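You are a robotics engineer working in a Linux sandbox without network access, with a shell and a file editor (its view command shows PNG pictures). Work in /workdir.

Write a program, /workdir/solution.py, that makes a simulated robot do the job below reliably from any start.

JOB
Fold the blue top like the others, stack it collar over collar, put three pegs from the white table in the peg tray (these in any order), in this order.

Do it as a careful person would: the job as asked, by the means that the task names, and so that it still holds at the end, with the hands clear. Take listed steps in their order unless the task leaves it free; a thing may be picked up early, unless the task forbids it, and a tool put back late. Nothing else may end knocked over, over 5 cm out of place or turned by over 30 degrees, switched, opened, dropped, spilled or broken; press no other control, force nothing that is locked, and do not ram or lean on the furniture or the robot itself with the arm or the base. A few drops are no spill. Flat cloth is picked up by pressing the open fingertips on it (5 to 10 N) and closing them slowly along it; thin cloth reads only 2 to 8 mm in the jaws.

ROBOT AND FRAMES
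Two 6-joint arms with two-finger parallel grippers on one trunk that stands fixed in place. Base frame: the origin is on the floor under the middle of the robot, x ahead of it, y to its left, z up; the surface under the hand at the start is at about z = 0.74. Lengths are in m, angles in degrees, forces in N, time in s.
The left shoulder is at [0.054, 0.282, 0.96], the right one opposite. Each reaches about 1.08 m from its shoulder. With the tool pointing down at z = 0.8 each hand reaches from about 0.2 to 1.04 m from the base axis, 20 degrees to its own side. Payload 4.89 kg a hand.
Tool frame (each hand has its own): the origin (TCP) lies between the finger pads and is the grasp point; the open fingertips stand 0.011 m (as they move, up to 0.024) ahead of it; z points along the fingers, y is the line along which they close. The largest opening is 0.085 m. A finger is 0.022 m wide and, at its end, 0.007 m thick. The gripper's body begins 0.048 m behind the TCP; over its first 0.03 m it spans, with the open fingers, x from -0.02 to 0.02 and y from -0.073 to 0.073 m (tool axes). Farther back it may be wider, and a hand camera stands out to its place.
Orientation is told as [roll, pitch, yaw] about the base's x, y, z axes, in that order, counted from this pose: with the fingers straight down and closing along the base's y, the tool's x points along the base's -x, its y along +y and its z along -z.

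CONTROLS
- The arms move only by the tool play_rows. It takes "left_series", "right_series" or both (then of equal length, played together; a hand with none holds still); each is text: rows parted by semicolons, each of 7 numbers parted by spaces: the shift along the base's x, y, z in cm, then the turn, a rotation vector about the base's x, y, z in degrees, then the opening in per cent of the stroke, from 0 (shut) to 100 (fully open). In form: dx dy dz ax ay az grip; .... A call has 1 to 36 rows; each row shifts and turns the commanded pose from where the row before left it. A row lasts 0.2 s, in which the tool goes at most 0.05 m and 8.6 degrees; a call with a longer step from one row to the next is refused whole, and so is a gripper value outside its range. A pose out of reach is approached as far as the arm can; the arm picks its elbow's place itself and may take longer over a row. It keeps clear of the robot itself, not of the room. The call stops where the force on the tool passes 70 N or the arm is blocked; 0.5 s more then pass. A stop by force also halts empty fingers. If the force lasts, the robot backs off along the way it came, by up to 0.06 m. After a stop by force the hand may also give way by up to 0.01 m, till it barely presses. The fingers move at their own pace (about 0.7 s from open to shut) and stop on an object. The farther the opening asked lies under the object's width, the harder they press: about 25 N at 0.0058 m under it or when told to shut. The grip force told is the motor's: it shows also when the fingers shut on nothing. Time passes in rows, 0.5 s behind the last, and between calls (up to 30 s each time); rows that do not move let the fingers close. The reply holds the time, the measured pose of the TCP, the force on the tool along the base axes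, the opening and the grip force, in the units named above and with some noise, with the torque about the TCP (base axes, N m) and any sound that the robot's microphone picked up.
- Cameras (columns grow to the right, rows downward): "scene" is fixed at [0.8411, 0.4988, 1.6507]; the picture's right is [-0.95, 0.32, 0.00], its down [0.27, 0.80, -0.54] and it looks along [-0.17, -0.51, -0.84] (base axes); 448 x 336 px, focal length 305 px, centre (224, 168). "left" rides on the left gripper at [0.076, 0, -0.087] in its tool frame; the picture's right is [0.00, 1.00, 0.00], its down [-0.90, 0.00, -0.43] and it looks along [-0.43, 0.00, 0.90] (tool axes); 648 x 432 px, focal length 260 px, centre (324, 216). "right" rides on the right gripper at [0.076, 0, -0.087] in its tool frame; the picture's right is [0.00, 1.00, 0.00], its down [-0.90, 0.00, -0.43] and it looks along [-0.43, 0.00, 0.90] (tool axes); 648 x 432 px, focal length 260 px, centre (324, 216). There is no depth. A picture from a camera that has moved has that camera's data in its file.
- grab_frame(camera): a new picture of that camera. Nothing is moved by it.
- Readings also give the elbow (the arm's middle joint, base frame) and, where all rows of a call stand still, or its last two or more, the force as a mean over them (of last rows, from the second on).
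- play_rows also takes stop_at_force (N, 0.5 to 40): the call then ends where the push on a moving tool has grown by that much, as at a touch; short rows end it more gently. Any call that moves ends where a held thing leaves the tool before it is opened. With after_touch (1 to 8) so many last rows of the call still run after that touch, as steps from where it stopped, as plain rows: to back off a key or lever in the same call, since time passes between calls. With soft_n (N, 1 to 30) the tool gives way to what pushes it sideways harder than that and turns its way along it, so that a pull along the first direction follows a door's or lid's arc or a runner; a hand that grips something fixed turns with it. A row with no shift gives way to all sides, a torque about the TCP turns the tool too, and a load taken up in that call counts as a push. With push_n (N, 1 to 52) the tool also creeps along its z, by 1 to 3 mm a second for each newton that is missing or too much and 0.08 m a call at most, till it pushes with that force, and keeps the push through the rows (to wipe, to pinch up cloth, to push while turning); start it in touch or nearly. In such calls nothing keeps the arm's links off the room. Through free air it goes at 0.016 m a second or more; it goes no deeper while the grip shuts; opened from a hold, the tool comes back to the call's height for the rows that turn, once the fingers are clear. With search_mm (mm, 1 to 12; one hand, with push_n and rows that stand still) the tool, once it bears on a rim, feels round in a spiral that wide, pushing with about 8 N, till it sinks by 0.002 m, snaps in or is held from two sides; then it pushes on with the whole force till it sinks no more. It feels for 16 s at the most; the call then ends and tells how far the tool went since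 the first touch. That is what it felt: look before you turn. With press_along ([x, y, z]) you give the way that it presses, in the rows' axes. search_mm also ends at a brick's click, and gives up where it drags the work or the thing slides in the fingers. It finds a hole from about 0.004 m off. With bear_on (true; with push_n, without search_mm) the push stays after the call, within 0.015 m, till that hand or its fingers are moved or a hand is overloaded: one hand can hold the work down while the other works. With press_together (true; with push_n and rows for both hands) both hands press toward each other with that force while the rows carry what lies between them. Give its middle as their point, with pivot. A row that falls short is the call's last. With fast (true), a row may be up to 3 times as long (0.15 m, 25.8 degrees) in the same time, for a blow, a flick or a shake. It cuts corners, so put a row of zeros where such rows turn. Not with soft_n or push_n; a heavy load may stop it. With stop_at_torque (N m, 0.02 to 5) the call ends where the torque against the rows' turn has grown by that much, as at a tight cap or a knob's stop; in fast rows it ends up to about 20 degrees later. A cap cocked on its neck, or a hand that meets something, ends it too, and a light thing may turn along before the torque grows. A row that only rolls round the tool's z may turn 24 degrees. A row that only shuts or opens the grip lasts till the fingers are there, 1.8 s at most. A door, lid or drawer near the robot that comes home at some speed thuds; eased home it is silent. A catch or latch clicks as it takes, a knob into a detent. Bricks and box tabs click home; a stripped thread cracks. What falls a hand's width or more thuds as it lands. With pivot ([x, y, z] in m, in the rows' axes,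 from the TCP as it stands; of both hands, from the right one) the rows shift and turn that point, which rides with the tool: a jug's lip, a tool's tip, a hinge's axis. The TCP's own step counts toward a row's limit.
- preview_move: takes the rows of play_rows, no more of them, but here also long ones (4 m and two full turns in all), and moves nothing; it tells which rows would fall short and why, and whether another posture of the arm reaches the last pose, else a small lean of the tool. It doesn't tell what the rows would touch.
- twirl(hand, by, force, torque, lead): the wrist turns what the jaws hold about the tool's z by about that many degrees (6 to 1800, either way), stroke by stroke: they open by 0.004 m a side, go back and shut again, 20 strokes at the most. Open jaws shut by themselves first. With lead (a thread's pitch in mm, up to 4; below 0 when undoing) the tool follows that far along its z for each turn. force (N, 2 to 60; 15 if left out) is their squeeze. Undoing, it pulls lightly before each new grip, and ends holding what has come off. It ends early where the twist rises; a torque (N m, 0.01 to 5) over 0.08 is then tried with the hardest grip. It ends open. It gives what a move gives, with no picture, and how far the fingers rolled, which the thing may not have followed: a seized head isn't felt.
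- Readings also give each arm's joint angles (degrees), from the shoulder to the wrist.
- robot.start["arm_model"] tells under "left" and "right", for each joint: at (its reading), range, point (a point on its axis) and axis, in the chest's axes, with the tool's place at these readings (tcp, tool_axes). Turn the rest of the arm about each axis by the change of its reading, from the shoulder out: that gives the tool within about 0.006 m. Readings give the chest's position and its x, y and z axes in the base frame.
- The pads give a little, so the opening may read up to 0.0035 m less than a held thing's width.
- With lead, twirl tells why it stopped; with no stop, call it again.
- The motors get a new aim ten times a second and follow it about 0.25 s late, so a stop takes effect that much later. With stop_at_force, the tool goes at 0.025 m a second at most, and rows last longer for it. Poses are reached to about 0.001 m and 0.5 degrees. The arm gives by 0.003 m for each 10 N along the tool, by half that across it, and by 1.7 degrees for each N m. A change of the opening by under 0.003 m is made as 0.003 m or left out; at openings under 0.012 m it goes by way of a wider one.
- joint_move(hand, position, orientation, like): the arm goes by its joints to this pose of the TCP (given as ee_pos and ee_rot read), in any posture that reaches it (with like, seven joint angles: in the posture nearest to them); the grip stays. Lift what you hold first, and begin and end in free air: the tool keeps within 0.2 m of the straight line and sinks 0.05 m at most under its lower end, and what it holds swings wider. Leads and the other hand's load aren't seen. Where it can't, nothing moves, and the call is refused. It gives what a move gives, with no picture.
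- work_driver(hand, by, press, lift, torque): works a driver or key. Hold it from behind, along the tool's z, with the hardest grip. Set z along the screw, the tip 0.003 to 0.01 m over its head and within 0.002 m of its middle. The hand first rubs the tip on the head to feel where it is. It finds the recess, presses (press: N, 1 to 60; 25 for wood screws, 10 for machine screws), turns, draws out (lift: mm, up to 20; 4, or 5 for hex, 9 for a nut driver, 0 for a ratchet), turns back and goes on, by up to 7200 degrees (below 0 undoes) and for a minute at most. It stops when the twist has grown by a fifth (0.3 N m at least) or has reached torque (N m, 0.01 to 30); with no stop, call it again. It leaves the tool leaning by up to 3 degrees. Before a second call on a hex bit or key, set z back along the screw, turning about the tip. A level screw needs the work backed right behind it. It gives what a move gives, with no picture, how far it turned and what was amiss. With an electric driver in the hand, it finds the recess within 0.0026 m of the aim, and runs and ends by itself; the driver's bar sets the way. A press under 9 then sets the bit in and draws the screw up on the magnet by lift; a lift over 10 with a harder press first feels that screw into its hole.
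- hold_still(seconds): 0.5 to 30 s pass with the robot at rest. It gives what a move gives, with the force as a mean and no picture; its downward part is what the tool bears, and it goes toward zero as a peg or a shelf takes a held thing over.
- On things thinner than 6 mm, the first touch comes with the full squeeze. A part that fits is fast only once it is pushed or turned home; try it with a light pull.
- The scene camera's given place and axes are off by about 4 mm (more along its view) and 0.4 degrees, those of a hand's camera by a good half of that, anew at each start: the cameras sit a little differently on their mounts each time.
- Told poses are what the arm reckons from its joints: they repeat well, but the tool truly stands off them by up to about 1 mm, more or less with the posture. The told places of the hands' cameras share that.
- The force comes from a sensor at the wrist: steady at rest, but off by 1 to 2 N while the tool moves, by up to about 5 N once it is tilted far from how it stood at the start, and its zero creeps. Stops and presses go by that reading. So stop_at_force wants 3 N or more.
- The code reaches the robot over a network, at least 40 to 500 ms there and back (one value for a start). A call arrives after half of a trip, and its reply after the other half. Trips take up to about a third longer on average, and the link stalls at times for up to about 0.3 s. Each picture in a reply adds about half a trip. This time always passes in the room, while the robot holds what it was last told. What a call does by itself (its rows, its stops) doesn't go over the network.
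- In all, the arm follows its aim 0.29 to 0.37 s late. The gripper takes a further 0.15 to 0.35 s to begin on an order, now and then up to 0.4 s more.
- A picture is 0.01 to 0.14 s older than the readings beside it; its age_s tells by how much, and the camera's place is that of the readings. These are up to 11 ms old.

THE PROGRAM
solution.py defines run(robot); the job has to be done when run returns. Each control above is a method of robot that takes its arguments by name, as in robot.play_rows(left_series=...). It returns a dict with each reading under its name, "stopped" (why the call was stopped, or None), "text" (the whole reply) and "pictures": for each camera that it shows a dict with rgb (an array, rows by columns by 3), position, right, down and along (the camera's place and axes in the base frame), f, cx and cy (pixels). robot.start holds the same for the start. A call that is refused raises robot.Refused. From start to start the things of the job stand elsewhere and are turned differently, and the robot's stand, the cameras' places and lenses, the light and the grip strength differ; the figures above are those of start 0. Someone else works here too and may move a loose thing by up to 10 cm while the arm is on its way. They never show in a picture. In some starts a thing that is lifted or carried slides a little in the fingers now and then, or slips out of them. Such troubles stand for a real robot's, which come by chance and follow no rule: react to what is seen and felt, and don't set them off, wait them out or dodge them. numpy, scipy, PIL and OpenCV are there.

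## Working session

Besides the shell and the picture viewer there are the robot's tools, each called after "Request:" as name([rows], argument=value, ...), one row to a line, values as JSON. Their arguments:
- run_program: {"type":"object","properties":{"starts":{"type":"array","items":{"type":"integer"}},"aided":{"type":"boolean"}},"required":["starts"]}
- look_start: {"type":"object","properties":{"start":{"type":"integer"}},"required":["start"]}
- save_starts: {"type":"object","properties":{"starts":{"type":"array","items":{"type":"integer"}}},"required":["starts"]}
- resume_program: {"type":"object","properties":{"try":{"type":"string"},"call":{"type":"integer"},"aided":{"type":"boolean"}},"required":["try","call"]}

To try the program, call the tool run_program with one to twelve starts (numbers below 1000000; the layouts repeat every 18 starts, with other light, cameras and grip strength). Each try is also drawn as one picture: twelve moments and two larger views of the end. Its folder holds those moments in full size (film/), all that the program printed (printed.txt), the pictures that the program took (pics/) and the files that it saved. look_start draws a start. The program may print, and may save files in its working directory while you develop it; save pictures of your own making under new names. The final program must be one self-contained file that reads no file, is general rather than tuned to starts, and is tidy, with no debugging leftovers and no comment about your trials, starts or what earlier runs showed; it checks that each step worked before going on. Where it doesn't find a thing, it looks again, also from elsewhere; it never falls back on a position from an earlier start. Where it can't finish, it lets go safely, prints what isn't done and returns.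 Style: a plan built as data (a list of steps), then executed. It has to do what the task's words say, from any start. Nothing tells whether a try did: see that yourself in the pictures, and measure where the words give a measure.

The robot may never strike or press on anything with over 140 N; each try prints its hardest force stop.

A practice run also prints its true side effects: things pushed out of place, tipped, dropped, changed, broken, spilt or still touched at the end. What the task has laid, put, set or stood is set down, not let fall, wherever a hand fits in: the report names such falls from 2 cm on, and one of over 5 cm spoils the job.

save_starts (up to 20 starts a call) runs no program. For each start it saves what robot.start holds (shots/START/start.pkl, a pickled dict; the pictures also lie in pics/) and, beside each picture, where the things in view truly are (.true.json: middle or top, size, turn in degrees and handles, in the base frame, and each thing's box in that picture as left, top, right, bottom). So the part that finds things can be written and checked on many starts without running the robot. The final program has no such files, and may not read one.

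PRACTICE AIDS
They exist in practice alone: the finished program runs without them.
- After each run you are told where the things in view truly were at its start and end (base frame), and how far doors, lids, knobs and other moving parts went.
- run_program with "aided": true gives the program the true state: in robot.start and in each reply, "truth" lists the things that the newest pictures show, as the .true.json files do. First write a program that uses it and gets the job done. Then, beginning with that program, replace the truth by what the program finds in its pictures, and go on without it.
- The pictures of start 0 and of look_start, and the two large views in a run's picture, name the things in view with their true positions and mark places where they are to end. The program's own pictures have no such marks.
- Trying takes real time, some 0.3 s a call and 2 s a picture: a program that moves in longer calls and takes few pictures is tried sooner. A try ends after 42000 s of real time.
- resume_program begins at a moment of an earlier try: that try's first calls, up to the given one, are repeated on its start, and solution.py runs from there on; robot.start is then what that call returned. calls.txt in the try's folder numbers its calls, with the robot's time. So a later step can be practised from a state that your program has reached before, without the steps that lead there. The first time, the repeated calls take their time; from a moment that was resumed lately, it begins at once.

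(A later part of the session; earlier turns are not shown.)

```bash
cd /workdir/src; cat a_arms.py
```

```text
import math
from collections import Counter
from dataclasses import dataclass

import cv2
import numpy as np
from scipy import ndimage
from scipy.optimize import minimize
from scipy.spatial.transform import Rotation

HANDS = ('left', 'right')
SIDE = {'left': 1.0, 'right': -1.0}
TABLE = 0.74            # height of the table top
TABLE_SIZE = np.array([0.72, 1.5])
WALL = 0.74             # from the table's near edge to the wall behind it
BASKET_SIZE, BASKET_RIM = np.array([0.34, 0.27]), TABLE + 0.055
TRAY_SIZE, TRAY_RIM = np.array([0.12, 0.10]), TABLE + 0.04
PILE_SIZE, PILE_TOP = np.array([0.244, 0.215]), TABLE + 0.041
FOLDED_SIZE = np.array([0.228, 0.202])  # of one top on the pile
PEGS = 3
STROKE = 0.085          # largest opening of the jaws
TIP = 0.024             # shut fingertips ahead of the TCP
LEAST_SPAN, EASY_SPAN, FULL_SPAN = 0.17, 0.8, 0.811   # shoulder to wrist; the stretched arm makes 0.817
DOWN = np.diag([-1.0, 1.0, -1.0])
X, Y = np.array([1.0, 0.0]), np.array([0.0, 1.0])


def unit(v):
    v = np.asarray(v, float)
    return v / np.linalg.norm(v)


def angle(v):
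    return math.degrees(math.atan2(v[1], v[0]))


def direction(degrees):
    return np.array([math.cos(math.radians(degrees)), math.sin(math.radians(degrees))])


def normal(v):
    """v turned a quarter turn anticlockwise."""
    return np.array([-v[1], v[0]])


def wrap(degrees, period=360):
    return (degrees + period / 2) % period - period / 2


def other(hand):
    return 'right' if hand == 'left' else 'left'


def rotation(yaw, lean):
    """Tool axes for a yaw and a lean (the level way the fingers point, times degrees)."""
    swing = Rotation.from_rotvec([lean[1], -lean[0], 0], degrees=True)
    return (swing * Rotation.from_euler('z', yaw, degrees=True)).as_matrix() @ DOWN


def heading(hand, p):
    """Way of the arm's plane when its wrist stands over p."""
    d = np.array([p[0] - 0.06, p[1] - 0.42 * SIDE[hand]])
    return angle(d) + SIDE[hand] * math.degrees(math.asin(min(1.0, 0.134 / np.linalg.norm(d))))


def span(hand, tip, lean):
    """Shoulder-to-wrist distance that a fingertip place and lean need."""
    z = rotation(0, lean)[:, 2]
    wrist = np.asarray(tip) - (0.242 + TIP) * z
    ahead = direction(heading(hand, wrist))
    joint = wrist - 0.1 * unit(np.cross(z, np.append(normal(ahead), 0)))
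    return math.hypot((joint[:2] - [0.06, 0.42 * SIDE[hand]]) @ ahead, joint[2] - 0.96)


def most_lean(z):
    """Largest lean that keeps the camera and the wrist off the table with the fingertips at height z."""
    return np.interp(z - TABLE, [0.0, 0.02, 0.15], [36, 42, 70])


def lean_to_reach(hand, tip, lean=(0, 0), way=None):
    """The given lean, changed along way (by default outward) until the arm is neither too stretched nor too bent at tip."""
    way = direction(heading(hand, tip)) if way is None else way
    lean = np.asarray(lean, float)
    while span(hand, tip, lean) > EASY_SPAN and np.linalg.norm(lean + way) <= most_lean(tip[2]):
        lean = lean + way
    while span(hand, tip, lean) < LEAST_SPAN and np.linalg.norm(lean - way) <= most_lean(tip[2]):
        lean = lean - way
    return lean


def reaches(hand, xy, z):
    return span(hand, [*xy, z], direction(heading(hand, xy)) * most_lean(z)) < FULL_SPAN


def pulled_in(hand, xy, z, way):
    """xy, moved along way as far as it takes to bring it within reach."""
    return next((xy + way * s for s in np.arange(0, 0.4, 0.005) if reaches(hand, xy + way * s, z)), xy)


def upright_at(hand, xy, z):
    """xy, moved back towards the shoulder until the hand can stand upright there."""
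    xy, back = np.asarray(xy, float), direction(heading(hand, xy))
    while span(hand, [*xy, z], (0, 0)) > EASY_SPAN:
        xy = xy - 0.01 * back
    return xy


def distance(hand, points):
    """Level distance from the arm's first axis."""
    return np.linalg.norm(np.asarray(points) - [0.06, 0.42 * SIDE[hand]], axis=-1)


def flat_grip(hand, xy, z, across, lean):
    """Line of the jaws (as near to across as reach allows) and a lean that keeps both fingertips level."""
    options = []
    for turn in range(-90, 91, 10):
        line = direction(angle(across) + turn)
        way = normal(line) * np.sign(normal(line) @ direction(heading(hand, xy)))
        tilt = lean_to_reach(hand, [*xy, z], way * (way @ lean), way)
        needed = span(hand, [*xy, z], tilt)
        short = max(0.0, needed - EASY_SPAN, LEAST_SPAN - needed)
        options.append((3000 * short + abs(turn) + np.linalg.norm(tilt - lean), line, tilt))
    return min(options, key=lambda option: option[0])[1:]


def fingertip_lead(opening):
    """How far the fingertips stand ahead of the TCP."""
    return 0.011 + 0.93 * (math.sqrt(0.0571 ** 2 - (opening / 2 - 0.005) ** 2) - 0.043)


def jaw_yaw(across, near):
    """Of the two yaws that close the jaws along across, the one nearer to near."""
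    return near + wrap(angle(across) - 90 - near, 180)


@dataclass
class To:
    """A waypoint of the shut fingertips; what is left out stays as it was."""
    xy: object = None
    z: float = None
    yaw: float = None
    lean: object = None     # the hand leans farther outward where reach or the wall calls for it
    jaws: float = None
    rows: int = 1
    step: float = 0.047
    rigid: bool = False     # no lean is added


class Arms:
    """Turns waypoints into rows and keeps the newest readings."""

    def __init__(self, robot):
        self.robot = robot
        self.reading = dict(robot.start)
        self.aim = {h: self.measured(h, self.width(h)) for h in HANDS}
        self.lean = {h: (0.0, 0.0) for h in HANDS}
        self.wall = math.inf    # x of the wall behind the table, once the table is found

    def width(self, hand):
        return self.reading[hand + '_grip_width']

    def force(self, hand):
        return np.array(self.reading[hand + '_force'], float)

    def xy(self, hand):
        return self.aim[hand][:2].copy()

    def z(self, hand):
        return self.aim[hand][2]

    def yaw(self, hand):
        return self.aim[hand][3]

    def measured(self, hand, jaws):
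        """Pose from the readings: fingertips x, y, z, yaw, lean x, lean y, opening."""
        turn = Rotation.from_euler('xyz', self.reading[hand + '_ee_rot'], degrees=True).as_matrix()
        z = -turn[:, 2]
        tip = np.array(self.reading[hand + '_ee_pos']) + TIP * z
        lean = z[:2] / max(np.linalg.norm(z[:2]), 1e-9) * math.degrees(math.acos(np.clip(-z[2], -1, 1)))
        spin = (rotation(0, lean) @ DOWN).T @ turn
        ahead = heading(hand, tip)
        return np.array([*tip, ahead + wrap(angle(spin[:, 0]) - ahead), *lean, jaws])

    def resolve(self, hand, before, to):
        pose = before.copy()
        for index, value in ((slice(0, 2), to.xy), (2, to.z), (3, to.yaw), (6, to.jaws)):
            if value is not None:
                pose[index] = value
        if to.lean is not None:
            self.lean[hand] = to.lean
        pose[4:6] = self.lean[hand] if to.rigid else lean_to_reach(hand, pose[:3], self.lean[hand])
        along, across = direction(pose[3])
        room = self.wall - 0.012 - max(0.047, 0.073 * abs(across) + 0.02 * abs(along), -0.105 * along)
        if pose[0] > room and not to.rigid:
            pose[4] = max(pose[4], min(25, math.degrees((pose[0] - room) / 0.07)))
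        pose[0] = min(pose[0], room + 0.07 * math.radians(max(pose[4], 0)))
        return pose

    @staticmethod
    def row(a, b):
        ra, rb = rotation(a[3], a[4:6]), rotation(b[3], b[4:6])
        shift = b[:3] - a[:3] - TIP * (rb[:, 2] - ra[:, 2])
        turn = Rotation.from_matrix(rb @ ra.T).as_rotvec(degrees=True)
        return np.array([*shift * 100, *turn, np.clip(b[6] / STROKE * 100, 0, 100)])

    def move(self, ways, **options):
        """Plays {hand: [To, ...]}, the hands in step. Returns why it stopped early, or None."""
        poses = {h: [self.aim[h]] for h in ways}
        for i in range(max(map(len, ways.values()))):
            tos = {h: w[i] if i < len(w) else To() for h, w in ways.items()}
            ends = {h: (poses[h][-1], self.resolve(h, poses[h][-1], tos[h])) for h in ways}
            count = max(t.rows for t in tos.values())
            for h, (a, b) in ends.items():
                parts = np.linspace(a, b, 7)
                rows = np.array([self.row(p, q) for p, q in zip(parts, parts[1:])]) * 6
                count = max(count, math.ceil(np.linalg.norm(rows[:, :3], axis=1).max() / 100 / tos[h].step),
                            math.ceil(np.linalg.norm(rows[:, 3:6], axis=1).max() / 8.3))
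            for h, (a, b) in ends.items():
                poses[h] += list(np.linspace(a, b, count + 1)[1:])
        total = len(next(iter(poses.values()))) - 1
        for first in range(0, total, 36):
            parts = {h: p[first:first + 37] for h, p in poses.items()}
            series = {h + '_series': '; '.join(' '.join('%.4f' % v for v in self.row(a, b)) for a, b in zip(p, p[1:]))
                      for h, p in parts.items()}
            try:
                reply = self.robot.play_rows(**series, **options)
            except self.robot.Refused as refusal:
                return str(refusal)
            self.reading.update(reply)
            stopped = reply['stopped']
            for h, p in parts.items():
                now = self.measured(h, p[-1][6])
                off = self.row(now, p[-1])
                astray = np.linalg.norm(off[:3]) > 1.2 or np.linalg.norm(off[3:6]) > 4
                self.aim[h] = now if reply['stopped'] or astray else p[-1]
                if astray and not stopped:
                    stopped = 'the %s hand fell short' % h
            if stopped:
                return stopped
        return None

    def picture(self, camera):
        reply = self.robot.grab_frame(camera=camera)
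        self.reading.update(reply)
        return dict(reply['pictures'][camera], jaws_open=self.width(camera) > 0.075)
```

```bash
cd /workdir/src; cat b_vision.py c_layout.py
```

```text
# ---------------------------------------------------------------- seeing

class Frame:
    """A place and a turn on the table: u is its first axis, v lies to the left of it."""

    def __init__(self, origin, turn):
        self.origin, self.turn = np.asarray(origin, float), turn
        self.u = direction(turn)
        self.v = normal(self.u)

    def at(self, a, b):
        return self.origin + np.multiply.outer(a, self.u) + np.multiply.outer(b, self.v)

    def local(self, points):
        return (np.asarray(points) - self.origin) @ np.array([self.u, self.v]).T

    def outside(self, points, size):
        """Distance of points from a rectangle of this size round the origin, negative within."""
        beyond = np.abs(self.local(points)) - np.asarray(size) / 2
        return np.linalg.norm(np.maximum(beyond, 0), axis=-1) + np.minimum(beyond.max(-1), 0)


def rectangle(size):
    """Closed anticlockwise outline."""
    return np.array([(1, -1), (1, 1), (-1, 1), (-1, -1), (1, -1)]) * np.asarray(size) / 2


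def along_outline(corners, spacing=0.008):
    """Evenly spread points of an outline, and the way to the left at each."""
    ends = np.asarray(corners, float)
    parts = [np.linspace(a, b, max(2, int(np.linalg.norm(b - a) / spacing)), endpoint=False) for a, b in zip(ends, ends[1:])]
    points = np.vstack(parts)
    return points, np.array([unit(normal(d)) for d in np.gradient(points, axis=0)])


CELL = 0.002
GRID = np.stack(np.meshgrid(np.arange(0.1, 1.45, CELL), np.arange(-1.0, 1.4, CELL), indexing='ij'), -1).astype('f4')

# Half of the open gripper as a hand's camera sees it, in focal lengths from the picture's centre.
GRIPPER = np.array([(-2.0, 1.2), (-1.25, 0.66), (-0.96, 0.44), (-0.68, 0.42), (-0.49, 0.16), (-0.42, 0.125),
                    (-0.305, 0.14), (-0.305, 0.29), (-0.41, 0.52), (-0.42, 0.66)])


def sample(image, points):
    """Values of an image on GRID at points of the table."""
    cells = np.moveaxis((np.asarray(points) - GRID[0, 0]) / CELL, -1, 0)
    return ndimage.map_coordinates(image, cells, order=1, mode='nearest')


def unhidden(picture):
    """Pixels of a hand's picture that its gripper leaves free."""
    outline = np.vstack([GRIPPER, GRIPPER[::-1] * [-1, 1]])
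    if not picture.get('jaws_open', True):
        outline = cv2.convexHull(outline.astype('f4'))[:, 0]
    outline = outline * picture['f'] + [picture['cx'], picture['cy']]
    return cv2.fillPoly(np.ones(picture['rgb'].shape[:2], 'f4'), [outline.astype('i4')], 0)


def top_view(picture, z):
    """The white-balanced picture laid on the level plane at height z, and where it is in view."""
    axes = np.array([picture['right'], picture['down'], picture['along']])
    rays = GRID @ axes[:, :2].T.astype('f4') + (axes @ ([0, 0, z] - np.asarray(picture['position']))).astype('f4')
    pixels = picture['f'] * rays[..., :2] / np.maximum(rays[..., 2:], 1e-3) + [picture['cx'] - 0.5, picture['cy'] - 0.5]
    pixels = pixels.astype('f4')
    rgb = cv2.GaussianBlur(picture['rgb'].astype('f4'), (0, 0), 0.7)
    some = rgb[::4, ::4].reshape(-1, 3)
    order = np.argsort(some.sum(1))
    white = np.median(some[order[int(0.6 * len(order)):int(0.9 * len(order))]], axis=0)
    seen = cv2.remap(unhidden(picture), pixels, None, cv2.INTER_LINEAR) > 0.99
    return cv2.remap(rgb / white, pixels, None, cv2.INTER_LINEAR), seen


def excess(a, b):
    return (a - b) / (a + b + 0.1)


# For each colour a measure that is about 0 on the table and about 1 on the thing.
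def blue(r, g, b):
    return np.minimum(excess(b, r), 3 * excess(b, g) + 0.25) / 0.31


def yellow(r, g, b):
    return np.minimum(excess(g, b) / 0.44, (0.2 - np.abs(excess(r, g) - 0.04)) / 0.12)


def green(r, g, b):
    return np.minimum(excess(g, r) / 0.35, excess(g, b) / 0.27)


def orange(r, g, b):
    return np.minimum(excess(r, g) / 0.22, excess(r, b) / 0.5)


def colour_map(pictures, colour, z):
    """How far each cell of GRID has the colour (0 to 1), the nearest camera counting most, and where it was seen."""
    total, weight = np.zeros(GRID.shape[:2]), np.zeros(GRID.shape[:2])
    for picture in pictures:
        rgb, seen = top_view(picture, z)
        level = colour(*cv2.split(rgb))
        strong = seen & (level > 0.55)
        if strong.sum() > 1500:
            around = seen & ~strong & (cv2.blur(strong.astype('f4'), (25, 25)) > 0.01)
            low, high = np.median(level[around]), np.median(level[strong])
            level = (level - low) / (high - low)
        trust = seen / (0.1 ** 2 + ((GRID - picture['position'][:2]) ** 2).sum(-1)) ** 2
        total += trust * np.clip(level, -2, 1)
        weight += trust
    return total / np.maximum(weight, 1e-9), weight > 0


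class Shape:
    """Silhouette of the largest patch of a colour on a level plane."""

    def __init__(self, pictures, colour, z, within=True):
        level, self.seen = colour_map(pictures, colour, z)
        labels, _ = ndimage.label((level > 0.4) & within)
        patch = (labels == 1 + np.argmax(np.bincount(labels.ravel(), minlength=2)[1:])).astype('u1')
        rims = cv2.findContours(patch, cv2.RETR_EXTERNAL, cv2.CHAIN_APPROX_NONE)[0]
        filled = cv2.drawContours(patch, rims, -1, 1, cv2.FILLED)
        self.mask = filled > 0
        self.points = GRID[self.mask].astype(float)
        self.area = len(self.points) * CELL ** 2
        self.marks = GRID[self.mask & (level < -0.4)]
        self.rim = rims[0][:, 0, ::-1] * CELL + GRID[0, 0] if rims else np.zeros((0, 2))
        self.depth = (cv2.distanceTransform(filled, cv2.DIST_L2, 5) - cv2.distanceTransform(1 - filled, cv2.DIST_L2, 5)) * CELL

    def inside(self, points):
        """Distance from the outline, positive within."""
        return sample(self.depth, np.atleast_2d(points))

    def whole(self):
        """Whether all of the outline was in view."""
        return self.area > 0 and self.seen[self.depth > -0.006].all()

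    def extreme(self, way, near=None, radius=0.05):
        """The point of the outline (within radius of near) that stands out farthest along way."""
        rim = self.rim
        if near is not None:
            distance = np.linalg.norm(rim - near, axis=1)
            rim = rim[distance < max(radius, distance.min() + 0.02)]
        score = rim @ unit(way)
        best = rim[score > score.max() - 0.003]
        return best[np.argmin(np.linalg.norm(best - best.mean(0), axis=1))]

    def inward(self, point):
        """The way into the shape from a point of its outline."""
        return unit(self.points[np.linalg.norm(self.points - point, axis=1) < 0.035].mean(0) - point + 1e-5 * X)

    def fit(self, outline, turns):
        """Best place for an outline that has the shape to its left: (frame, share of it that fits)."""
        points, inward = along_outline(outline)
        middle = points.mean(0)
        probes = np.vstack([points + 0.008 * inward, points - 0.008 * inward]) - middle
        wanted = np.repeat([0.008, -0.008], len(points))

        def misses(turn, places):
            return np.abs(self.inside(places[:, None] + Frame((0, 0), turn).at(*probes.T)) - wanted)

        def cost(turn, places):
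            return np.minimum(misses(turn, places), 0.025).mean(1)

        low, high = self.rim.min(0), self.rim.max(0) + 0.001
        places = np.mgrid[low[0]:high[0]:0.016, low[1]:high[1]:0.016].reshape(2, -1).T
        coarse = []
        for turn in turns:
            costs = cost(turn, places)
            coarse.append((costs.min(), turn, *places[costs.argmin()]))
        frame = polish(cost, [c[1:] for c in sorted(coarse)[:3]])
        share = (misses(frame.turn, frame.origin[None]) < 0.012).mean()
        return Frame(frame.at(*-middle), frame.turn), share

    def box(self, along):
        """Frame of the smallest rectangle round the shape, its first axis nearest to along, and its size."""
        corners = cv2.boxPoints(cv2.minAreaRect(self.rim.astype('f4')))
        turn = angle(along) + wrap(angle(corners[1] - corners[0]) - angle(along), 90)
        local = Frame((0, 0), turn).local(self.points)
        low, high = np.percentile(local, [1, 99], axis=0)
        return Frame(Frame((0, 0), turn).at(*(low + high) / 2), turn), (high - low) / 0.98


class Bundle(Frame):
    """The folded top as a picture from above shows it; u points to the end with the collar."""

    def __init__(self, picture, shape, z, along):
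        frame, self.size = shape.box(along)
        super().__init__(frame.origin, frame.turn)
        self.picture, self.shape, self.rim = picture, shape, frame.local(shape.rim)
        rgb, _ = top_view(picture, z)
        grey = np.log(rgb[..., 2] + 0.05)
        self.collar, self.collar_shows = self.find_collar(cv2.GaussianBlur(grey, (0, 0), 0.7))
        printed = cv2.dilate((blue(*cv2.split(rgb)) < 0.5).astype('u1'), np.ones((9, 9))) > 0
        slopes = np.hypot(*np.gradient(cv2.GaussianBlur(grey, (0, 0), 1.5)))[(shape.depth > 0.012) & ~printed]
        self.roughness = slopes.sum() / max(len(slopes), 1)

    def find_collar(self, grey):
        """Middle of the dark half circle of the collar's seam, and how much of that seam shows."""
        arc = np.array([direction(self.turn + turn) for turn in range(120, 241, 6)])
        necks = np.mgrid[0.04:self.size[0] / 2 + 0.015:0.003, -0.08:0.081:0.003].reshape(2, -1).T
        scores = []
        for radius in (0.058, 0.064):
            inner, on, outer = (sample(grey, self.at(*necks.T)[:, None] + arc * (radius + d)) for d in (-0.007, 0, 0.007))
            scores.append(np.tanh(((inner + outer) / 2 - on) / 0.05).mean(1))
        scores = np.max(scores, axis=0)
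        return necks[scores.argmax()], scores.max()

    def fault(self):
        """What keeps it from being neatly folded, or None."""
        if np.any(np.abs(self.size - FOLDED_SIZE) > [0.018, 0.022]):
            return 'the folded top measures %.3f by %.3f m' % tuple(self.size)
        if self.shape.area < 0.88 * self.size.prod():
            return 'the folded top is not square'
        if np.max(np.abs(self.rim) - self.size / 2) > 0.0145:
            return 'something sticks out of the folded top'
        if self.collar_shows < 0.64 or abs(self.collar[1]) > 0.024 or self.collar[0] < self.size[0] / 2 - 0.042:
            return 'the collar does not show in the middle'
        return 'the folded top is rumpled' if self.roughness > 0.037 else None


def polish(cost, guesses):
    """The frame of least cost(turn, places) near the guesses (turn, x, y)."""
    fits = [minimize(lambda q: cost(q[0] * 300, q[None, 1:])[0], [turn / 300, x, y], method='Nelder-Mead',
                     options={'initial_simplex': [turn / 300, x, y] + np.eye(4, 3) * 0.006, 'xatol': 3e-4, 'fatol': 1})
            for turn, x, y in guesses]
    best = min(fits, key=lambda f: f.fun).x
    return Frame(best[1:], best[0] * 300)


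def find_table(pictures, things):
    """The table's near edge (x) and left end (y): the straight edges that enclose the given points."""
    low, high = np.min(things, axis=0), np.max(things, axis=0)
    views = [top_view(picture, TABLE) for picture in pictures]
    found = []
    for axis in (0, 1):
        places, across = (GRID[:, 0, 0], GRID[0, :, 1]) if axis == 0 else (GRID[0, :, 1], GRID[:, 0, 0])
        first, last = (low[1], high[1]) if axis == 0 else (found[0], found[0] + TABLE_SIZE[0])
        band = (across > first) & (across < last)
        strength = np.zeros(len(places))
        for rgb, seen in views:
            rgb, seen = np.moveaxis(rgb, axis, 0)[:, band], np.moveaxis(seen, axis, 0)[:, band]
            steps = np.abs(cv2.blur(np.roll(rgb, 2, 0) - np.roll(rgb, -2, 0), (15, 1))).sum(-1)
            valid = np.roll(seen, 3, 0) & np.roll(seen, -3, 0)
            rows = valid.sum(1) > 60
            line = np.nanmedian(np.where(valid, steps, np.nan)[rows], axis=1)
            strength[rows] = np.maximum(strength[rows], np.log1p(line / 0.03))
        score = np.sqrt(strength) + np.sqrt(np.interp(places + TABLE_SIZE[axis], places, strength))
        score[(places > low[axis] - 0.04) | (places + TABLE_SIZE[axis] < high[axis] + 0.1)] = -1
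        found.append(float(places[score.argmax()]))
    return found[0], found[1] + TABLE_SIZE[1]


def find_basket(pictures, near):
    """Frame of the basket, from the bright line of its rim, or None; u runs along its long side."""
    points, inward = along_outline(rectangle(BASKET_SIZE), 0.02)
    straight = (np.abs(points) < BASKET_SIZE / 2 - 0.035).any(1)
    points, inward = points[straight], inward[straight] * 0.008
    views = [top_view(picture, BASKET_RIM) for picture in pictures]
    greys = [np.where(seen, np.log(rgb.mean(-1) + 0.05), np.nan) for rgb, seen in views]

    def cost(turn, places):
        spots = [places[:, None] + Frame((0, 0), turn).at(*(points + k * inward).T) for k in (0, 1, -1)]
        steps = [on - beside for on, *sides in ([sample(grey, s) for s in spots] for grey in greys) for beside in sides]
        return -np.tanh(np.nan_to_num(steps) / 0.05).mean((0, 2))

    places = near + np.mgrid[-0.12:0.121:0.005, -0.12:0.121:0.005].reshape(2, -1).T
    coarse = []
    for turn in range(-90, 90, 3):
        costs = cost(turn, places)
        coarse.append((costs.min(), turn, *places[costs.argmin()]))
    frame = polish(cost, [c[1:] for c in sorted(coarse)[:4]])
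    return frame if cost(frame.turn, frame.origin[None])[0] < -0.45 else None


def find_pile(pictures, within, rough=False):
    """Frame of the pile, u pointing to the end with the collar, or None."""
    top = Shape(pictures, yellow, PILE_TOP - 0.006, within)
    if top.area < 0.4 * PILE_SIZE.prod() or not (rough or top.whole()):
        return None
    outline = rectangle(FOLDED_SIZE)
    frame, _ = top.fit(outline, range(-90, 90, 10))
    rgb, seen = top_view(min(pictures, key=lambda p: np.linalg.norm(p['position'][:2] - frame.origin)), PILE_TOP)
    grey = cv2.GaussianBlur(rgb.mean(-1), (0, 0), 1)
    seams = np.where(seen & (top.depth > 0.018), cv2.GaussianBlur(grey, (0, 0), 4) / np.maximum(grey, 0.01), 1)
    a, b = np.mgrid[0.03:0.1:CELL, -0.04:0.04:CELL]
    turn = max(frame.turn + np.arange(4) * 90, key=lambda t: sample(seams, Frame(frame.origin, t).at(a, b)).max(0).mean())
    return top.fit(outline, [wrap(turn)])[0]


def find_tray(pictures, within, rough=False):
    """Frame of the peg tray, u along its long side, or None."""
    tray = Shape(pictures, green, TRAY_RIM - 0.002, within)
    if tray.area < 0.25 * TRAY_SIZE.prod() or not (rough or tray.whole()):
        return None
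    return tray.fit(rectangle(TRAY_SIZE), range(-90, 90, 10))[0]


def find_pegs(pictures, ground, within, least=0.4):
    """Frames of the pegs that lie within the given cells, u along their length."""
    level, _ = colour_map(pictures, orange, ground + 0.011)
    mask = (level > least) & within
    labels, count = ndimage.label(cv2.dilate(mask.astype('u1'), np.ones((5, 5))))
    pegs = []
    for label in range(1, count + 1):
        points = GRID[mask & (labels == label)].astype(float)
        if len(points) < 60:
            continue
        turn = angle(np.linalg.svd(points - points.mean(0), full_matrices=False)[2][0])
        low, high = np.percentile(Frame((0, 0), turn).local(points), [2, 98], axis=0)
        if 0.045 < (high - low)[0] < 0.105 and 0.008 < (high - low)[1] < 0.045:
            pegs.append(Frame(Frame((0, 0), turn).at(*(low + high) / 2), turn))
    return pegs


# ---------------------------------------------------------------- the top's pattern and the room it needs

# Half of the flat top's outline: distance below the tips of the collar, distance from the middle.
NECK, SHOULDER, CUFF_TOP, CUFF_LOW = (0.0, 0.056), (0.049, 0.153), (0.13, 0.272), (0.212, 0.2)
ARMPIT, HEM = (0.199, 0.173), (0.478, 0.17)
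HALF = np.array([(HEM[0], 0.0), HEM, ARMPIT, CUFF_LOW, CUFF_TOP, (0.082, 0.215), SHOULDER, (0.016, 0.072), NECK, (0.014, 0.0)])


def half(side, points=HALF):
    """Those points on the given side of the pattern, ordered anticlockwise."""
    return (np.asarray(points) * [1, side])[::int(side)]


WHOLE = np.vstack([half(1), half(-1)[1:]])
FLANK = np.vstack([[(0.36, HEM[1])], HALF[2:]])
BELOW_SHOULDERS = np.vstack([half(-1, HALF[:6]), half(1, HALF[1:6])])


def cells_of(corners):
    """Cells of GRID inside a polygon."""
    pixels = np.round((np.asarray(corners) - GRID[0, 0]) / CELL)[:, ::-1].astype('i4')
    return cv2.fillPoly(np.zeros(GRID.shape[:2], 'u1'), [pixels], 1) > 0


def footprint(frame, size):
    return cells_of(frame.at(*rectangle(size).T))


def swept(*polygons):
    """Cells of GRID that a thing covers on its straight way between these places."""
    return cells_of(cv2.convexHull(np.vstack(polygons).astype('f4'))[:, 0])


def clearance(taken):
    """Distance of each cell of GRID from the taken ones."""
    return cv2.distanceTransform((~taken).astype('u1'), cv2.DIST_L2, 5) * CELL


def nearest_cell(allowed, point):
    cells = GRID[allowed].astype(float)
    return cells[np.linalg.norm(cells - point, axis=1).argmin()] if len(cells) else None


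def folding_place(edge, pile, taken):
    """Frame for the flat top, collar towards the robot: left of the pile, clear of what is taken, in reach of both hands."""
    free = clearance(taken)
    outline = along_outline(WHOLE, 0.03)[0]
    necks = np.mgrid[0.3:0.8:0.01, pile.origin[1] + 0.25:0.8:0.01].reshape(2, -1).T
    options = []
    for turn in range(-20, 21, 5):
        def spots(points):
            return necks[:, None] + Frame((0, 0), turn).at(*np.asarray(points).T)

        far = np.max([distance(h, spots(half(SIDE[h], [(0.458, 0.148), (0.42, 0.05), (0.14, -0.04)]))).max(1) for h in HANDS], axis=0)
        cramped = np.maximum(0, 0.29 - spots([(0, -0.148), (0, 0.148)])[..., 0].min(1))
        cramped += np.maximum(0, 0.3 - distance('left', spots([(0.04, 0.08)]))[:, 0])
        cramped += np.maximum(0, 0.28 - np.linalg.norm(spots([(0, -0.148)])[:, 0] - [0.06, 0.28], axis=1))
        overhang = np.maximum(0, edge + 0.025 - spots([(0.02, -0.08), (0.02, 0.08), (0.1, -0.272), (0.1, 0.272)])[..., 0].min(1))
        walled = np.maximum(0, spots([(0.458, -0.148), (0.458, 0.148)])[..., 0].max(1) - edge - WALL + 0.085)
        crowded = np.maximum(0, 0.03 - sample(free, spots(outline)).min(1))
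        cost = (np.maximum(far, 0.9) + 4 * np.maximum(0, far - 1.05) + 2 * (overhang + walled) + 10 * (cramped + crowded)
                + 0.001 * abs(turn) + 0.02 * np.linalg.norm(necks - [edge + 0.06, pile.origin[1]], axis=1))
        options.append((cost.min(), Frame(necks[cost.argmin()], turn)))
    return min(options, key=lambda option: option[0])[1]


def spreading_place(edge, taken):
    """Frame, square to the table, of the line on which the held edge of the top is laid while it is spread."""
    x = max(edge + 0.03, 0.35)
    things = GRID[taken & (GRID[..., 0] < x + 0.42)]
    return Frame((x, np.max(things[:, 1] + np.where(things[:, 0] < x + 0.12, 0.28, 0.21), initial=0.0)), 0)
```

```bash
cd /workdir/src; sed -n 1,420p d_job.py
```

```text
# ---------------------------------------------------------------- handling

class Failed(Exception):
    """A step could not be carried through."""


@dataclass
class Spot:
    """A place to pinch on the edge of the cloth."""
    edge: object
    inward: object
    yaw: float              # of the two yaws that fit, the one nearer to this is taken
    lean: object = (0, 0)


class Peg(Frame):
    """A peg and the height of what it lies on."""

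    def __init__(self, frame, ground):
        super().__init__(frame.origin, frame.turn)
        self.ground = ground


class Box(Frame):
    """The basket or the tray; once it has been slid away, home is where it belongs."""

    def __init__(self, frame, size, rim, hand, find):
        super().__init__(frame.origin, frame.turn)
        self.size, self.rim, self.hand, self.find, self.home = size, rim, hand, find, None

    def move_to(self, frame):
        super().__init__(frame.origin, frame.turn)

    def see(self, pictures):
        """Takes its place from the pictures. Returns whether it shows in them."""
        frame = self.find(pictures)
        if frame:
            self.move_to(frame)
        return frame is not None


def abreast(frame, a, z, apart, yaws=None, lean=None):
    """Waypoints for both hands, side by side across the frame's first axis."""
    return {h: To(pulled_in(h, frame.at(a, SIDE[h] * apart / 2), z, -frame.u), z, yaws and yaws[h], lean) for h in HANDS}


def together(*stages):
    return {h: [stage[h] for stage in stages] for h in stages[0]}


def release(hand, xy, z, way, gap=0.018):
    """Waypoints that open the jaws a little and comb the held edge flat along way."""
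    end = pulled_in(hand, xy + way * 0.04, z + 0.004, -direction(heading(hand, xy)))
    return [To(xy + way * 0.002, z, jaws=gap, rows=2), To(xy + way * 0.005, rows=2), To(end, z + 0.004, rows=3), To(z=z + 0.07)]


class Worker:
    """Looking, pinching and carrying at the table."""

    def __init__(self, robot):
        self.arms = Arms(robot)
        self.edge, self.end = 0.2, 0.65     # near edge and left end of the table: the tightest until they are seen

    def go(self, ways, **options):
        stopped = self.arms.move(ways, **options)
        if stopped:
            raise Failed(stopped)

    def holds(self, hand):
        asked = self.arms.aim[hand][6]
        return asked < 0.012 and self.arms.width(hand) > 1.2 * asked + 0.0008

    def carry(self, ways, hands=None):
        """Moves and makes sure that the hands still hold what they held."""
        self.go(ways)
        for hand in hands or ways:
            if not self.holds(hand):
                raise Failed('the %s hand lost its hold' % hand)

    def rise(self, hand):
        return To(z=max(self.arms.z(hand), 0.9))

    def aside(self, hand, y):
        """Waypoint for an idle hand while the other one works as far across as y."""
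        side = SIDE[hand]
        y = min(side * max(side * y + 0.42, 0.3), self.end - 0.15)
        return To([np.clip(self.arms.xy(hand)[0], 0.48, 0.7), y], 1.08, -45 * side, (0, 0), STROKE)

    def peer(self, hand, point, z, also=None):
        """Picture from above point (or as near to it as the upright hand gets), the other hand out of the way."""
        xy = upright_at(hand, [point[0], min(point[1], self.end - 0.15)], z)
        across = min([point[1], (point if also is None else also)[1]], key=lambda y: SIDE[hand] * y)
        self.go({hand: [self.rise(hand), To(xy, z, heading(hand, xy), (0, 0), STROKE)],
                 other(hand): [self.rise(other(hand)), self.aside(other(hand), across)]})
        return self.arms.picture(hand)

    def look_for(self, hand, point, z, see):
        """What see(pictures) makes out from above point; it looks again from other places if that is nothing."""
        for shift, up in (((0, 0), 0), ((0, 0.1), 0.1), ((-0.05, -0.1), 0.1), ((0.1, 0), 0.15)):
            found = see([self.peer(hand, point + shift, z + up)])
            if found:
                return found
        raise Failed('it is not to be seen near (%.2f, %.2f)' % tuple(point))

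    def overlook(self, frame, a, apart=0.38, first=None):
        """Pictures from both hands, on either side of a point of the frame's axis."""
        over = abreast(frame, a, 1.13, apart, {h: frame.turn - 90 * SIDE[h] for h in HANDS}, (0, 0))
        ways = {h: list((first or {}).get(h, [self.rise(h)])) for h in HANDS}
        for h in HANDS:
            over[h].jaws = STROKE
            ways[h] += [To()] * (max(map(len, ways.values())) - len(ways[h]))
        self.go({h: ways[h] + [over[h]] for h in HANDS})
        return [self.arms.picture(h) for h in HANDS]

    def cloth(self, pictures, z=TABLE + 0.005):
        top = Shape(pictures, blue, z, GRID[..., 0] > self.edge - 0.12)
        if top.area < 0.008:
            raise Failed('the blue top is not in view')
        return top

    def make_way(self, hand, *points):
        """Brings the hand over the first of the points, and the other hand clear of them all."""
        across = min((p[1] for p in points), key=lambda y: SIDE[hand] * y)
        self.go({other(hand): [self.rise(other(hand)), self.aside(other(hand), across)], hand: [self.rise(hand), To(points[0], 0.95)]})

    def pinch(self, spots, opening=0.036, level=TABLE):
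        """Presses the open fingertips on the cloth's edge and shuts them along it. Returns the points now held."""
        held, nearest = {}, self.edge + 0.012 if level == TABLE else 0
        for attempt in range(3):
            press, shut = {}, {}
            for hand, spot in spots.items():
                inward = unit(spot.inward)
                farthest = max(spot.edge + np.outer([opening / 2 - 0.016, opening - 0.008], inward), key=lambda p: distance(hand, p))
                line, lean = flat_grip(hand, farthest, level + 0.005, inward, np.asarray(spot.lean, float))
                tilt = math.radians(np.linalg.norm(lean))
                middle = spot.edge + inward * (max(0.012, (opening / 2 - 0.008) * (line @ inward)) + 0.006 * attempt)
                middle[0] = max(middle[0], nearest + abs(line[0]) * opening / 2)
                held[hand] = middle + line * opening / 2 * (1 if line @ inward > 0.5 else 0.5)
                lead = unit(lean) * 0.008 if tilt > 0.1 else 0
                z = level + 0.011 * math.sin(tilt) - 0.0007 * attempt
                low = z - (TIP - fingertip_lead(opening)) * math.cos(tilt) - 0.0003
                press[hand] = [To(middle + lead, low + 0.07, jaw_yaw(line, spot.yaw), lean, opening), To(z=low + 0.012, rigid=True),
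                               *(To(z=low + above, rigid=True) for above in (0.004, 0.001, 0))]
                shut[hand] = [To(held[hand] + lead, z + 0.0002, jaws=0, rows=5, rigid=True),
                              To(z=z + 0.0017, rows=3, rigid=True), To(z=z + 0.014, rows=2, rigid=True)]
            if self.arms.move({h: press[h] + shut[h] for h in spots}):
                level += 0.001
                self.go({h: [To(z=self.arms.z(h) + 0.003, jaws=opening, rows=3), To(z=level + 0.07)] for h in spots})
            spots = {h: spot for h, spot in spots.items() if not self.holds(h)}
            if not spots:
                return held
        raise Failed('the cloth does not come up in the fingers')

    def stretch(self, apart):
        """Draws the hands apart until they are that far apart or the cloth between them is taut. Returns their distance."""
        left, right = self.arms.xy('left'), self.arms.xy('right')
        if np.linalg.norm(left - right) > apart - 0.012:
            return apart
        ends = {h: (left + right) / 2 + unit(left - right) * SIDE[h] * apart / 2 for h in HANDS}
        taut = self.arms.move({h: [To(ends[h])] for h in HANDS}, stop_at_force=4)
        return np.linalg.norm(self.arms.xy('left') - self.arms.xy('right')) - 0.008 if taut else apart

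    def slide(self, box, goal):
        """Slides an open box by one of its walls to goal(), which is asked for once the box has been looked at."""
        hand, target = box.hand, None
        for _ in range(4):
            self.look_for(hand, box.origin, box.rim + 1.3 * box.size[1], box.see)
            target = target or goal()
            turn = wrap(target.turn - box.turn, 180)
            if np.linalg.norm(box.origin - target.origin) < 0.02 and abs(turn) < 8:
                return
            wall = (0.004 - box.size[1] / 2) * np.sign(box.v[1])
            yaw = jaw_yaw(box.v, heading(hand, box.origin))
            self.go({hand: [To(box.at(0, wall), box.rim + 0.06, yaw, jaws=0.05), To(z=box.rim - 0.005)]})
            self.go({hand: [To(z=box.rim - 0.02)]}, stop_at_force=5)
            self.go({hand: [To(z=box.rim - 0.0199, jaws=0, rows=4)]})
            way = []
            if self.holds(hand):
                box.home = box.home or Frame(box.origin, box.turn)
                box.move_to(Frame(target.origin, box.turn + turn))
                way = [To(box.at(0, wall), box.rim - 0.019, yaw + turn, step=0.025)]
            self.go({hand: way + [To(z=box.rim - 0.0189, jaws=0.03, rows=3), To(z=box.rim + 0.1)]})
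        raise Failed('the thing does not slide to its place')

    def let_go(self, over):
        """Sets down whatever the hands hold, opens them and lifts them clear."""
        arms = self.arms
        holding = [h for h in HANDS if self.holds(h)]
        if holding:
            places = np.array([arms.xy(h) for h in holding])
            if max(arms.z(h) for h in holding) > 0.86:
                shift = over - places.mean(0)
                arms.move({h: [self.rise(h), To(arms.xy(h) + shift, 0.83, lean=(0, 0))] if h in holding
                           else [self.rise(h), self.aside(h, over[1])] for h in HANDS})
            arms.move({h: [To(z=TABLE + 0.008)] for h in holding}, stop_at_force=4)
        arms.move({h: [To(jaws=max(arms.aim[h][6], 0.04), rows=3), To(z=max(arms.z(h), 0.95), lean=(0, 0))] for h in HANDS})


# ---------------------------------------------------------------- the steps

K = dict(hem=0.094, sleeve=0.09, tuck=0.21, flush=0.006, two=1, foot=0.018, bow=1.4, low=0.85, drag_z=0.89)
SURVEY_POSES = [((0.42, 0.42), (0.42, -0.25), 1.25, 0), ((0.58, 0.42), (0.58, -0.3), 1.15, 90),
                ((0.55, 0.35), (0.55, -0.15), 1.15, -60), ((0.6, 0.2), (0.6, -0.55), 1.15, 0)]


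class Job(Worker):
    """Each step raises Failed where it cannot go on, and returns a complaint where its result is not good."""

    def __init__(self, robot):
        super().__init__(robot)
        self.table = self.pile = self.tray = self.basket = None
        self.line = self.place = self.busy = self.tray_spot = None
        self.top = self.frame = self.bundle = self.corner = None
        self.in_basket, self.stacked, self.grabs, self.pegs_in = True, False, 0, 0

    def recover(self):
        """Empties the hands after a failure and forgets how the top lay."""
        self.let_go(self.line.at(0.2, 0) if self.line else np.array([0.6, 0.0]))
        self.top = None

    # -- the table

    def survey(self):
        pictures = []
        for left, right, z, yaw in SURVEY_POSES:
            self.go({'left': [To(left, z, -yaw, (0, 0), STROKE)], 'right': [To(right, z, yaw, (0, 0), STROKE)]})
            pictures += [self.arms.picture(h) for h in HANDS]
            if len(pictures) < 4:
                continue
            heap = Shape(pictures, blue, TABLE + 0.04)
            if heap.area < 0.01:
                continue
            self.edge, self.end = find_table(pictures, heap.points.mean(0) - np.outer([0, 0.6], Y))
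            self.table, self.arms.wall = Frame([self.edge, self.end] + TABLE_SIZE * [0.5, -0.5], 0), self.edge + WALL
            within = footprint(self.table, TABLE_SIZE + 0.04)
            self.pile, tray = find_pile(pictures, within, rough=True), find_tray(pictures, within, rough=True)
            if self.pile and tray:
                self.tray = Box(tray, TRAY_SIZE, TRAY_RIM, 'right', lambda seen: find_tray(seen, within))
                self.basket = Box(Frame(heap.points.mean(0), 0), BASKET_SIZE, BASKET_RIM, 'left', lambda seen: find_basket(seen, self.basket.origin))
                self.see_pile()
                if not self.tray.see(pictures):
                    self.look_for('right', tray.origin, 1.0, self.tray.see)
                return self.share_out_table()
        raise Failed('the top, the pile or the tray is not to be seen')

    def share_out_table(self):
        """Chooses where to spread and fold the top, and a place for the tray if it stands in the way."""
        pile, tray = footprint(self.pile, PILE_SIZE + 0.015), footprint(self.tray, TRAY_SIZE)
        folded = rectangle(PILE_SIZE).T
        for tray_stays in (True, False):
            taken = pile | tray if tray_stays else pile
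            self.place, self.line = folding_place(self.edge, self.pile, taken), spreading_place(self.edge, taken)
            lane = swept(self.pile.at(*folded), self.pile.at(*folded) + 0.2 * self.pile.v, self.place.at(folded[0] + 0.33, folded[1]))
            self.busy = (pile | lane | cells_of(self.place.at(*WHOLE.T)) | cells_of(self.line.at(WHOLE[:, 0] - 0.1, WHOLE[:, 1]))
                         | (GRID[..., 1] > self.line.origin[1] - 0.2))
            if not (lane & tray).any():
                break
        if not tray_stays:
            from_pile = clearance(pile)
            passable = np.all([sample(from_pile, self.tray.origin + (GRID - self.tray.origin) * t) > 0.075 for t in np.arange(0.3, 1, 0.1)], axis=0)
            self.tray_spot = nearest_cell((clearance(self.busy) > 0.08) & footprint(self.table, TABLE_SIZE - 0.12) & passable
                                          & (distance('right', GRID) < 0.92), self.tray.origin)

    def loose_pegs(self, pictures):
        """The pegs that are not in the tray, each with the height of what it lies on."""
        from_pile, top = self.pile.outside(GRID, PILE_SIZE), PILE_TOP + 0.02 * self.stacked
        on_table = footprint(self.table, TABLE_SIZE - 0.02) & ~footprint(self.tray, TRAY_SIZE + 0.01) & (from_pile > 0.015)
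        return ([Peg(peg, TABLE) for peg in find_pegs(pictures, TABLE, on_table)]
                + [Peg(peg, top) for peg in find_pegs(pictures, top, from_pile < -0.022, least=0.7)])

    def scan_for_pegs(self, wanted):
        """Looks over the table, from further places while fewer loose pegs than wanted show."""
        pictures = []
        for shift, apart in ((0.05, 0.6), (0.4, 0.45), (-0.15, 0.45)):
            y = min(self.pile.origin[1] + shift, self.end - 0.45)
            pictures += self.overlook(Frame((np.clip(self.edge + 0.2, 0.48, 0.75), max(y, -0.3)), 0), 0, apart)
            self.tray.see(pictures)
            pegs = self.loose_pegs(pictures)
            if len(pegs) >= wanted:
                break
        return pegs

    def take_peg(self, peg, destination):
        """Picks up the peg with the hand that reaches both it and the destination best. Returns that hand."""
        hand = min(HANDS, key=lambda h: max(0.86, *distance(h, [peg.origin, destination])) + 0.001 * SIDE[h])
        pegs = self.loose_pegs([self.peer(hand, peg.origin, peg.ground + 0.19, destination)])
        if not pegs:
            raise Failed('the peg is no longer where it was')
        peg = min(pegs, key=lambda p: np.linalg.norm(p.origin - peg.origin))
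        self.go({hand: [To(peg.origin, peg.ground + 0.06, jaw_yaw(peg.v, heading(hand, peg.origin)), jaws=0.045),
                        To(z=peg.ground + 0.0045), To(z=peg.ground + 0.005, jaws=0.008, rows=4)]})
        if self.arms.width(hand) < 0.012:
            self.go({hand: [To(jaws=0.045, rows=2), To(z=0.9)]})
            raise Failed('the fingers missed the peg')
        return hand

    def set_peg_down(self, hand, xy, yaw, z):
        width = self.arms.width(hand)
        self.go({hand: [To(xy, max(self.arms.z(hand), 0.83), yaw), To(z=z + 0.022)]})
        if self.arms.width(hand) < 0.012:
            raise Failed('the peg slipped out of the fingers')
        self.arms.move({hand: [To(z=z)]}, stop_at_force=4)
        self.go({hand: [To(jaws=width + 0.006, z=self.arms.z(hand) + 0.0001, rows=3), To(z=0.86)]})

    def park_pegs(self):
        """Moves the pegs that lie where the top is to be folded; they go into the tray only after the stacking."""
        for _ in range(6):
            pegs = self.scan_for_pegs(PEGS)
            corners = self.tray.at(*rectangle(TRAY_SIZE).T)
            tray = swept(corners, corners + (0 if self.tray_spot is None else self.tray_spot - self.tray.origin))
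            free = clearance(self.busy if self.tray_spot is None else self.busy | tray)
            in_the_way = [p for p in pegs if sample(free, p.at(np.array([-0.038, 0, 0.038]), 0)).min() < 0.03]
            if not in_the_way:
                return None
            for peg in in_the_way:
                taken = self.busy | tray
                for neighbour in pegs:
                    taken = taken | footprint(neighbour, (0.076, 0.022))
                spot = nearest_cell((clearance(taken) > 0.075) & footprint(self.table, TABLE_SIZE - 0.11)
                                    & (distance('right', GRID) < 0.86) & (GRID[..., 0] > 0.36), (peg.origin + self.tray.origin) / 2)
                if spot is None:
                    raise Failed('there is no room to put a peg aside')
                hand = self.take_peg(peg, spot)
                self.carry({hand: [To(z=0.83)]})
                self.set_peg_down(hand, spot, self.arms.yaw(hand), TABLE + 0.0055)
                peg.origin = spot
        raise Failed('pegs stay in the way')

    def make_room(self):
        """Slides the basket, and the tray if need be, out of the way."""
        def clear_of_top():
            needed = max(self.line.origin[1] + 0.28, self.place.at(*WHOLE.T)[:, 1].max() + 0.02)
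            if self.basket.at(*rectangle(BASKET_SIZE - 0.02).T)[:, 1].min() > needed:
                return Frame(self.basket.origin, self.basket.turn)
            y = np.clip(needed + BASKET_SIZE[1] / 2, self.basket.origin[1], self.end - BASKET_SIZE[1] / 2 + 0.01)
            return Frame((self.basket.origin[0], y), 0)

        if self.tray_spot is not None:
            self.slide(self.tray, lambda: Frame(self.tray_spot, self.tray.turn))
        self.slide(self.basket, clear_of_top)

    def put_back(self):
        for box in (self.basket, self.tray):
            if box.home:
                self.slide(box, lambda: box.home)
                box.home = None

    def fill_tray(self):
        slots = np.array([0.026, -0.026, 0.0])
        for _ in range(2 * PEGS):
            pegs = self.scan_for_pegs(PEGS - self.pegs_in)
            if not pegs:
                return None if self.pegs_in >= PEGS else 'only %d pegs were found' % self.pegs_in
            for peg in sorted(pegs, key=lambda p: np.linalg.norm(p.origin - self.tray.origin)):
                hand = self.take_peg(peg, self.tray.origin)
                self.carry({hand: [To(z=0.83), To(self.tray.origin, 0.95, heading(hand, self.tray.origin))]})
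                picture = self.arms.picture(hand)
                self.tray.see([picture])
                level, _ = colour_map([picture], orange, TABLE + 0.015)
                filled = [(sample(level, self.tray.at(*np.mgrid[s - 0.01:s + 0.011:CELL, -0.03:0.03:CELL])) > 0.4).mean() for s in slots]
                slot = np.argmin(np.maximum(filled, 0.15))
                self.go({hand: [To(z=0.83)]})
                self.set_peg_down(hand, self.tray.at(slots[slot], 0), jaw_yaw(self.tray.u, self.arms.yaw(hand)),
                                  TABLE + (0.011 if slots[slot] else 0.017))
                self.pegs_in += 1
        raise Failed('pegs stay outside the tray')

    def withdraw(self):
        self.go({h: [self.rise(h), To([0.48, 0.3 * SIDE[h]], 1.08, 0, (0, 0), STROKE)] for h in HANDS})

    # -- spreading the top

    def lane(self):
        """x and y of the middle of the line along which the hanging top is laid out."""
        return max(self.edge + 0.19, 0.5), self.line.origin[1]

    def out_of_basket(self):
        """Waypoints with which the left hand lifts the top out of the basket and trails it along the lane; None if it is not in there."""
        basket, (x, y) = self.basket, self.lane()
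        picture = self.peer('left', basket.origin, 1.1, (x, y - 0.08))
        heap = self.cloth([picture], TABLE + 0.04)
        if basket.outside(heap.points.mean(0), BASKET_SIZE) > 0:
            return None
        basket.see([picture])
        xy = basket.origin if heap.inside(basket.origin)[0] > 0.04 else heap.points.mean(0)
        z = TABLE + max(0.026 - 0.002 * self.grabs, 0.014)
        self.grabs += 1
        self.go({'left': [To(xy, 0.86, wrap(basket.turn, 180), jaws=0.06)], 'right': [To([x, y - 0.38], 1.02, 90)]})
        return [To(z=z), To(xy + Y * 0.004, z + 0.001, jaws=0, rows=3), To(z=z + 0.004, rows=4), To(xy - Y * 0.05, 1.076),
                To([x, y - 0.08], 1.056, 0), To([x, y - 0.06], 0.996), To([x, y + 0.18], 0.836)]

    def off_the_table(self):
        """Pinches the top where it lies, by its upper half if that can be told. Returns the hand and its waypoints along the lane."""
        x, y = self.lane()
        top = (self.cloth([self.peer('right', self.pile.origin, 1.15)], PILE_TOP + 0.015) if self.stacked
               else self.cloth(self.overlook(self.line, 0.2)))
        by_print = self.corner is None and len(top.marks) > 100
        wanted = np.median(top.marks, axis=0) if by_print else top.extreme(Y - X) if self.corner is None else self.corner
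        points = top.points if by_print or self.stacked else top.rim
        points = points[np.abs(self.pile.outside(points, PILE_SIZE)) > 0.04]
        if len(points) == 0:
            raise Failed('there is no place to take the top by')
        point, self.corner = points[np.linalg.norm(points - wanted, axis=1).argmin()], None
        on_pile = self.pile.outside(point, PILE_SIZE) < 0
        hand = 'left' if distance('left', point) < max(0.98, distance('right', point)) else 'right'
        high, low = np.array([x, y - 0.18]), pulled_in(hand, np.array([x, y + 0.24]), 0.82, -Y)
        self.make_way(hand, point, high, low)
        inward = normal(direction(heading(hand, point))) if by_print else top.inward(point)
        self.pinch({hand: Spot(point - inward * 0.01 * by_print, inward, heading(hand, point))},
                   level=(PILE_TOP if on_pile else TABLE) + 0.004 * by_print)
        return hand, [To(z=0.87), To(z=1.2) if on_pile else To([x, y - 0.1], 1.1), To(high, 1.31, 0, direction(heading(hand, high)) * 40),
                      To(rows=2), To([x, y - 0.16], 1.27), To(low, 0.82, lean=(0, 0))]

    def take_corner(self):
        """Lets the top hang and lays it down; the right hand takes the end that hung lowest."""
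        arms, (x, y) = self.arms, self.lane()
        hand, way = 'left', self.in_basket and self.out_of_basket()
        if not way:
```

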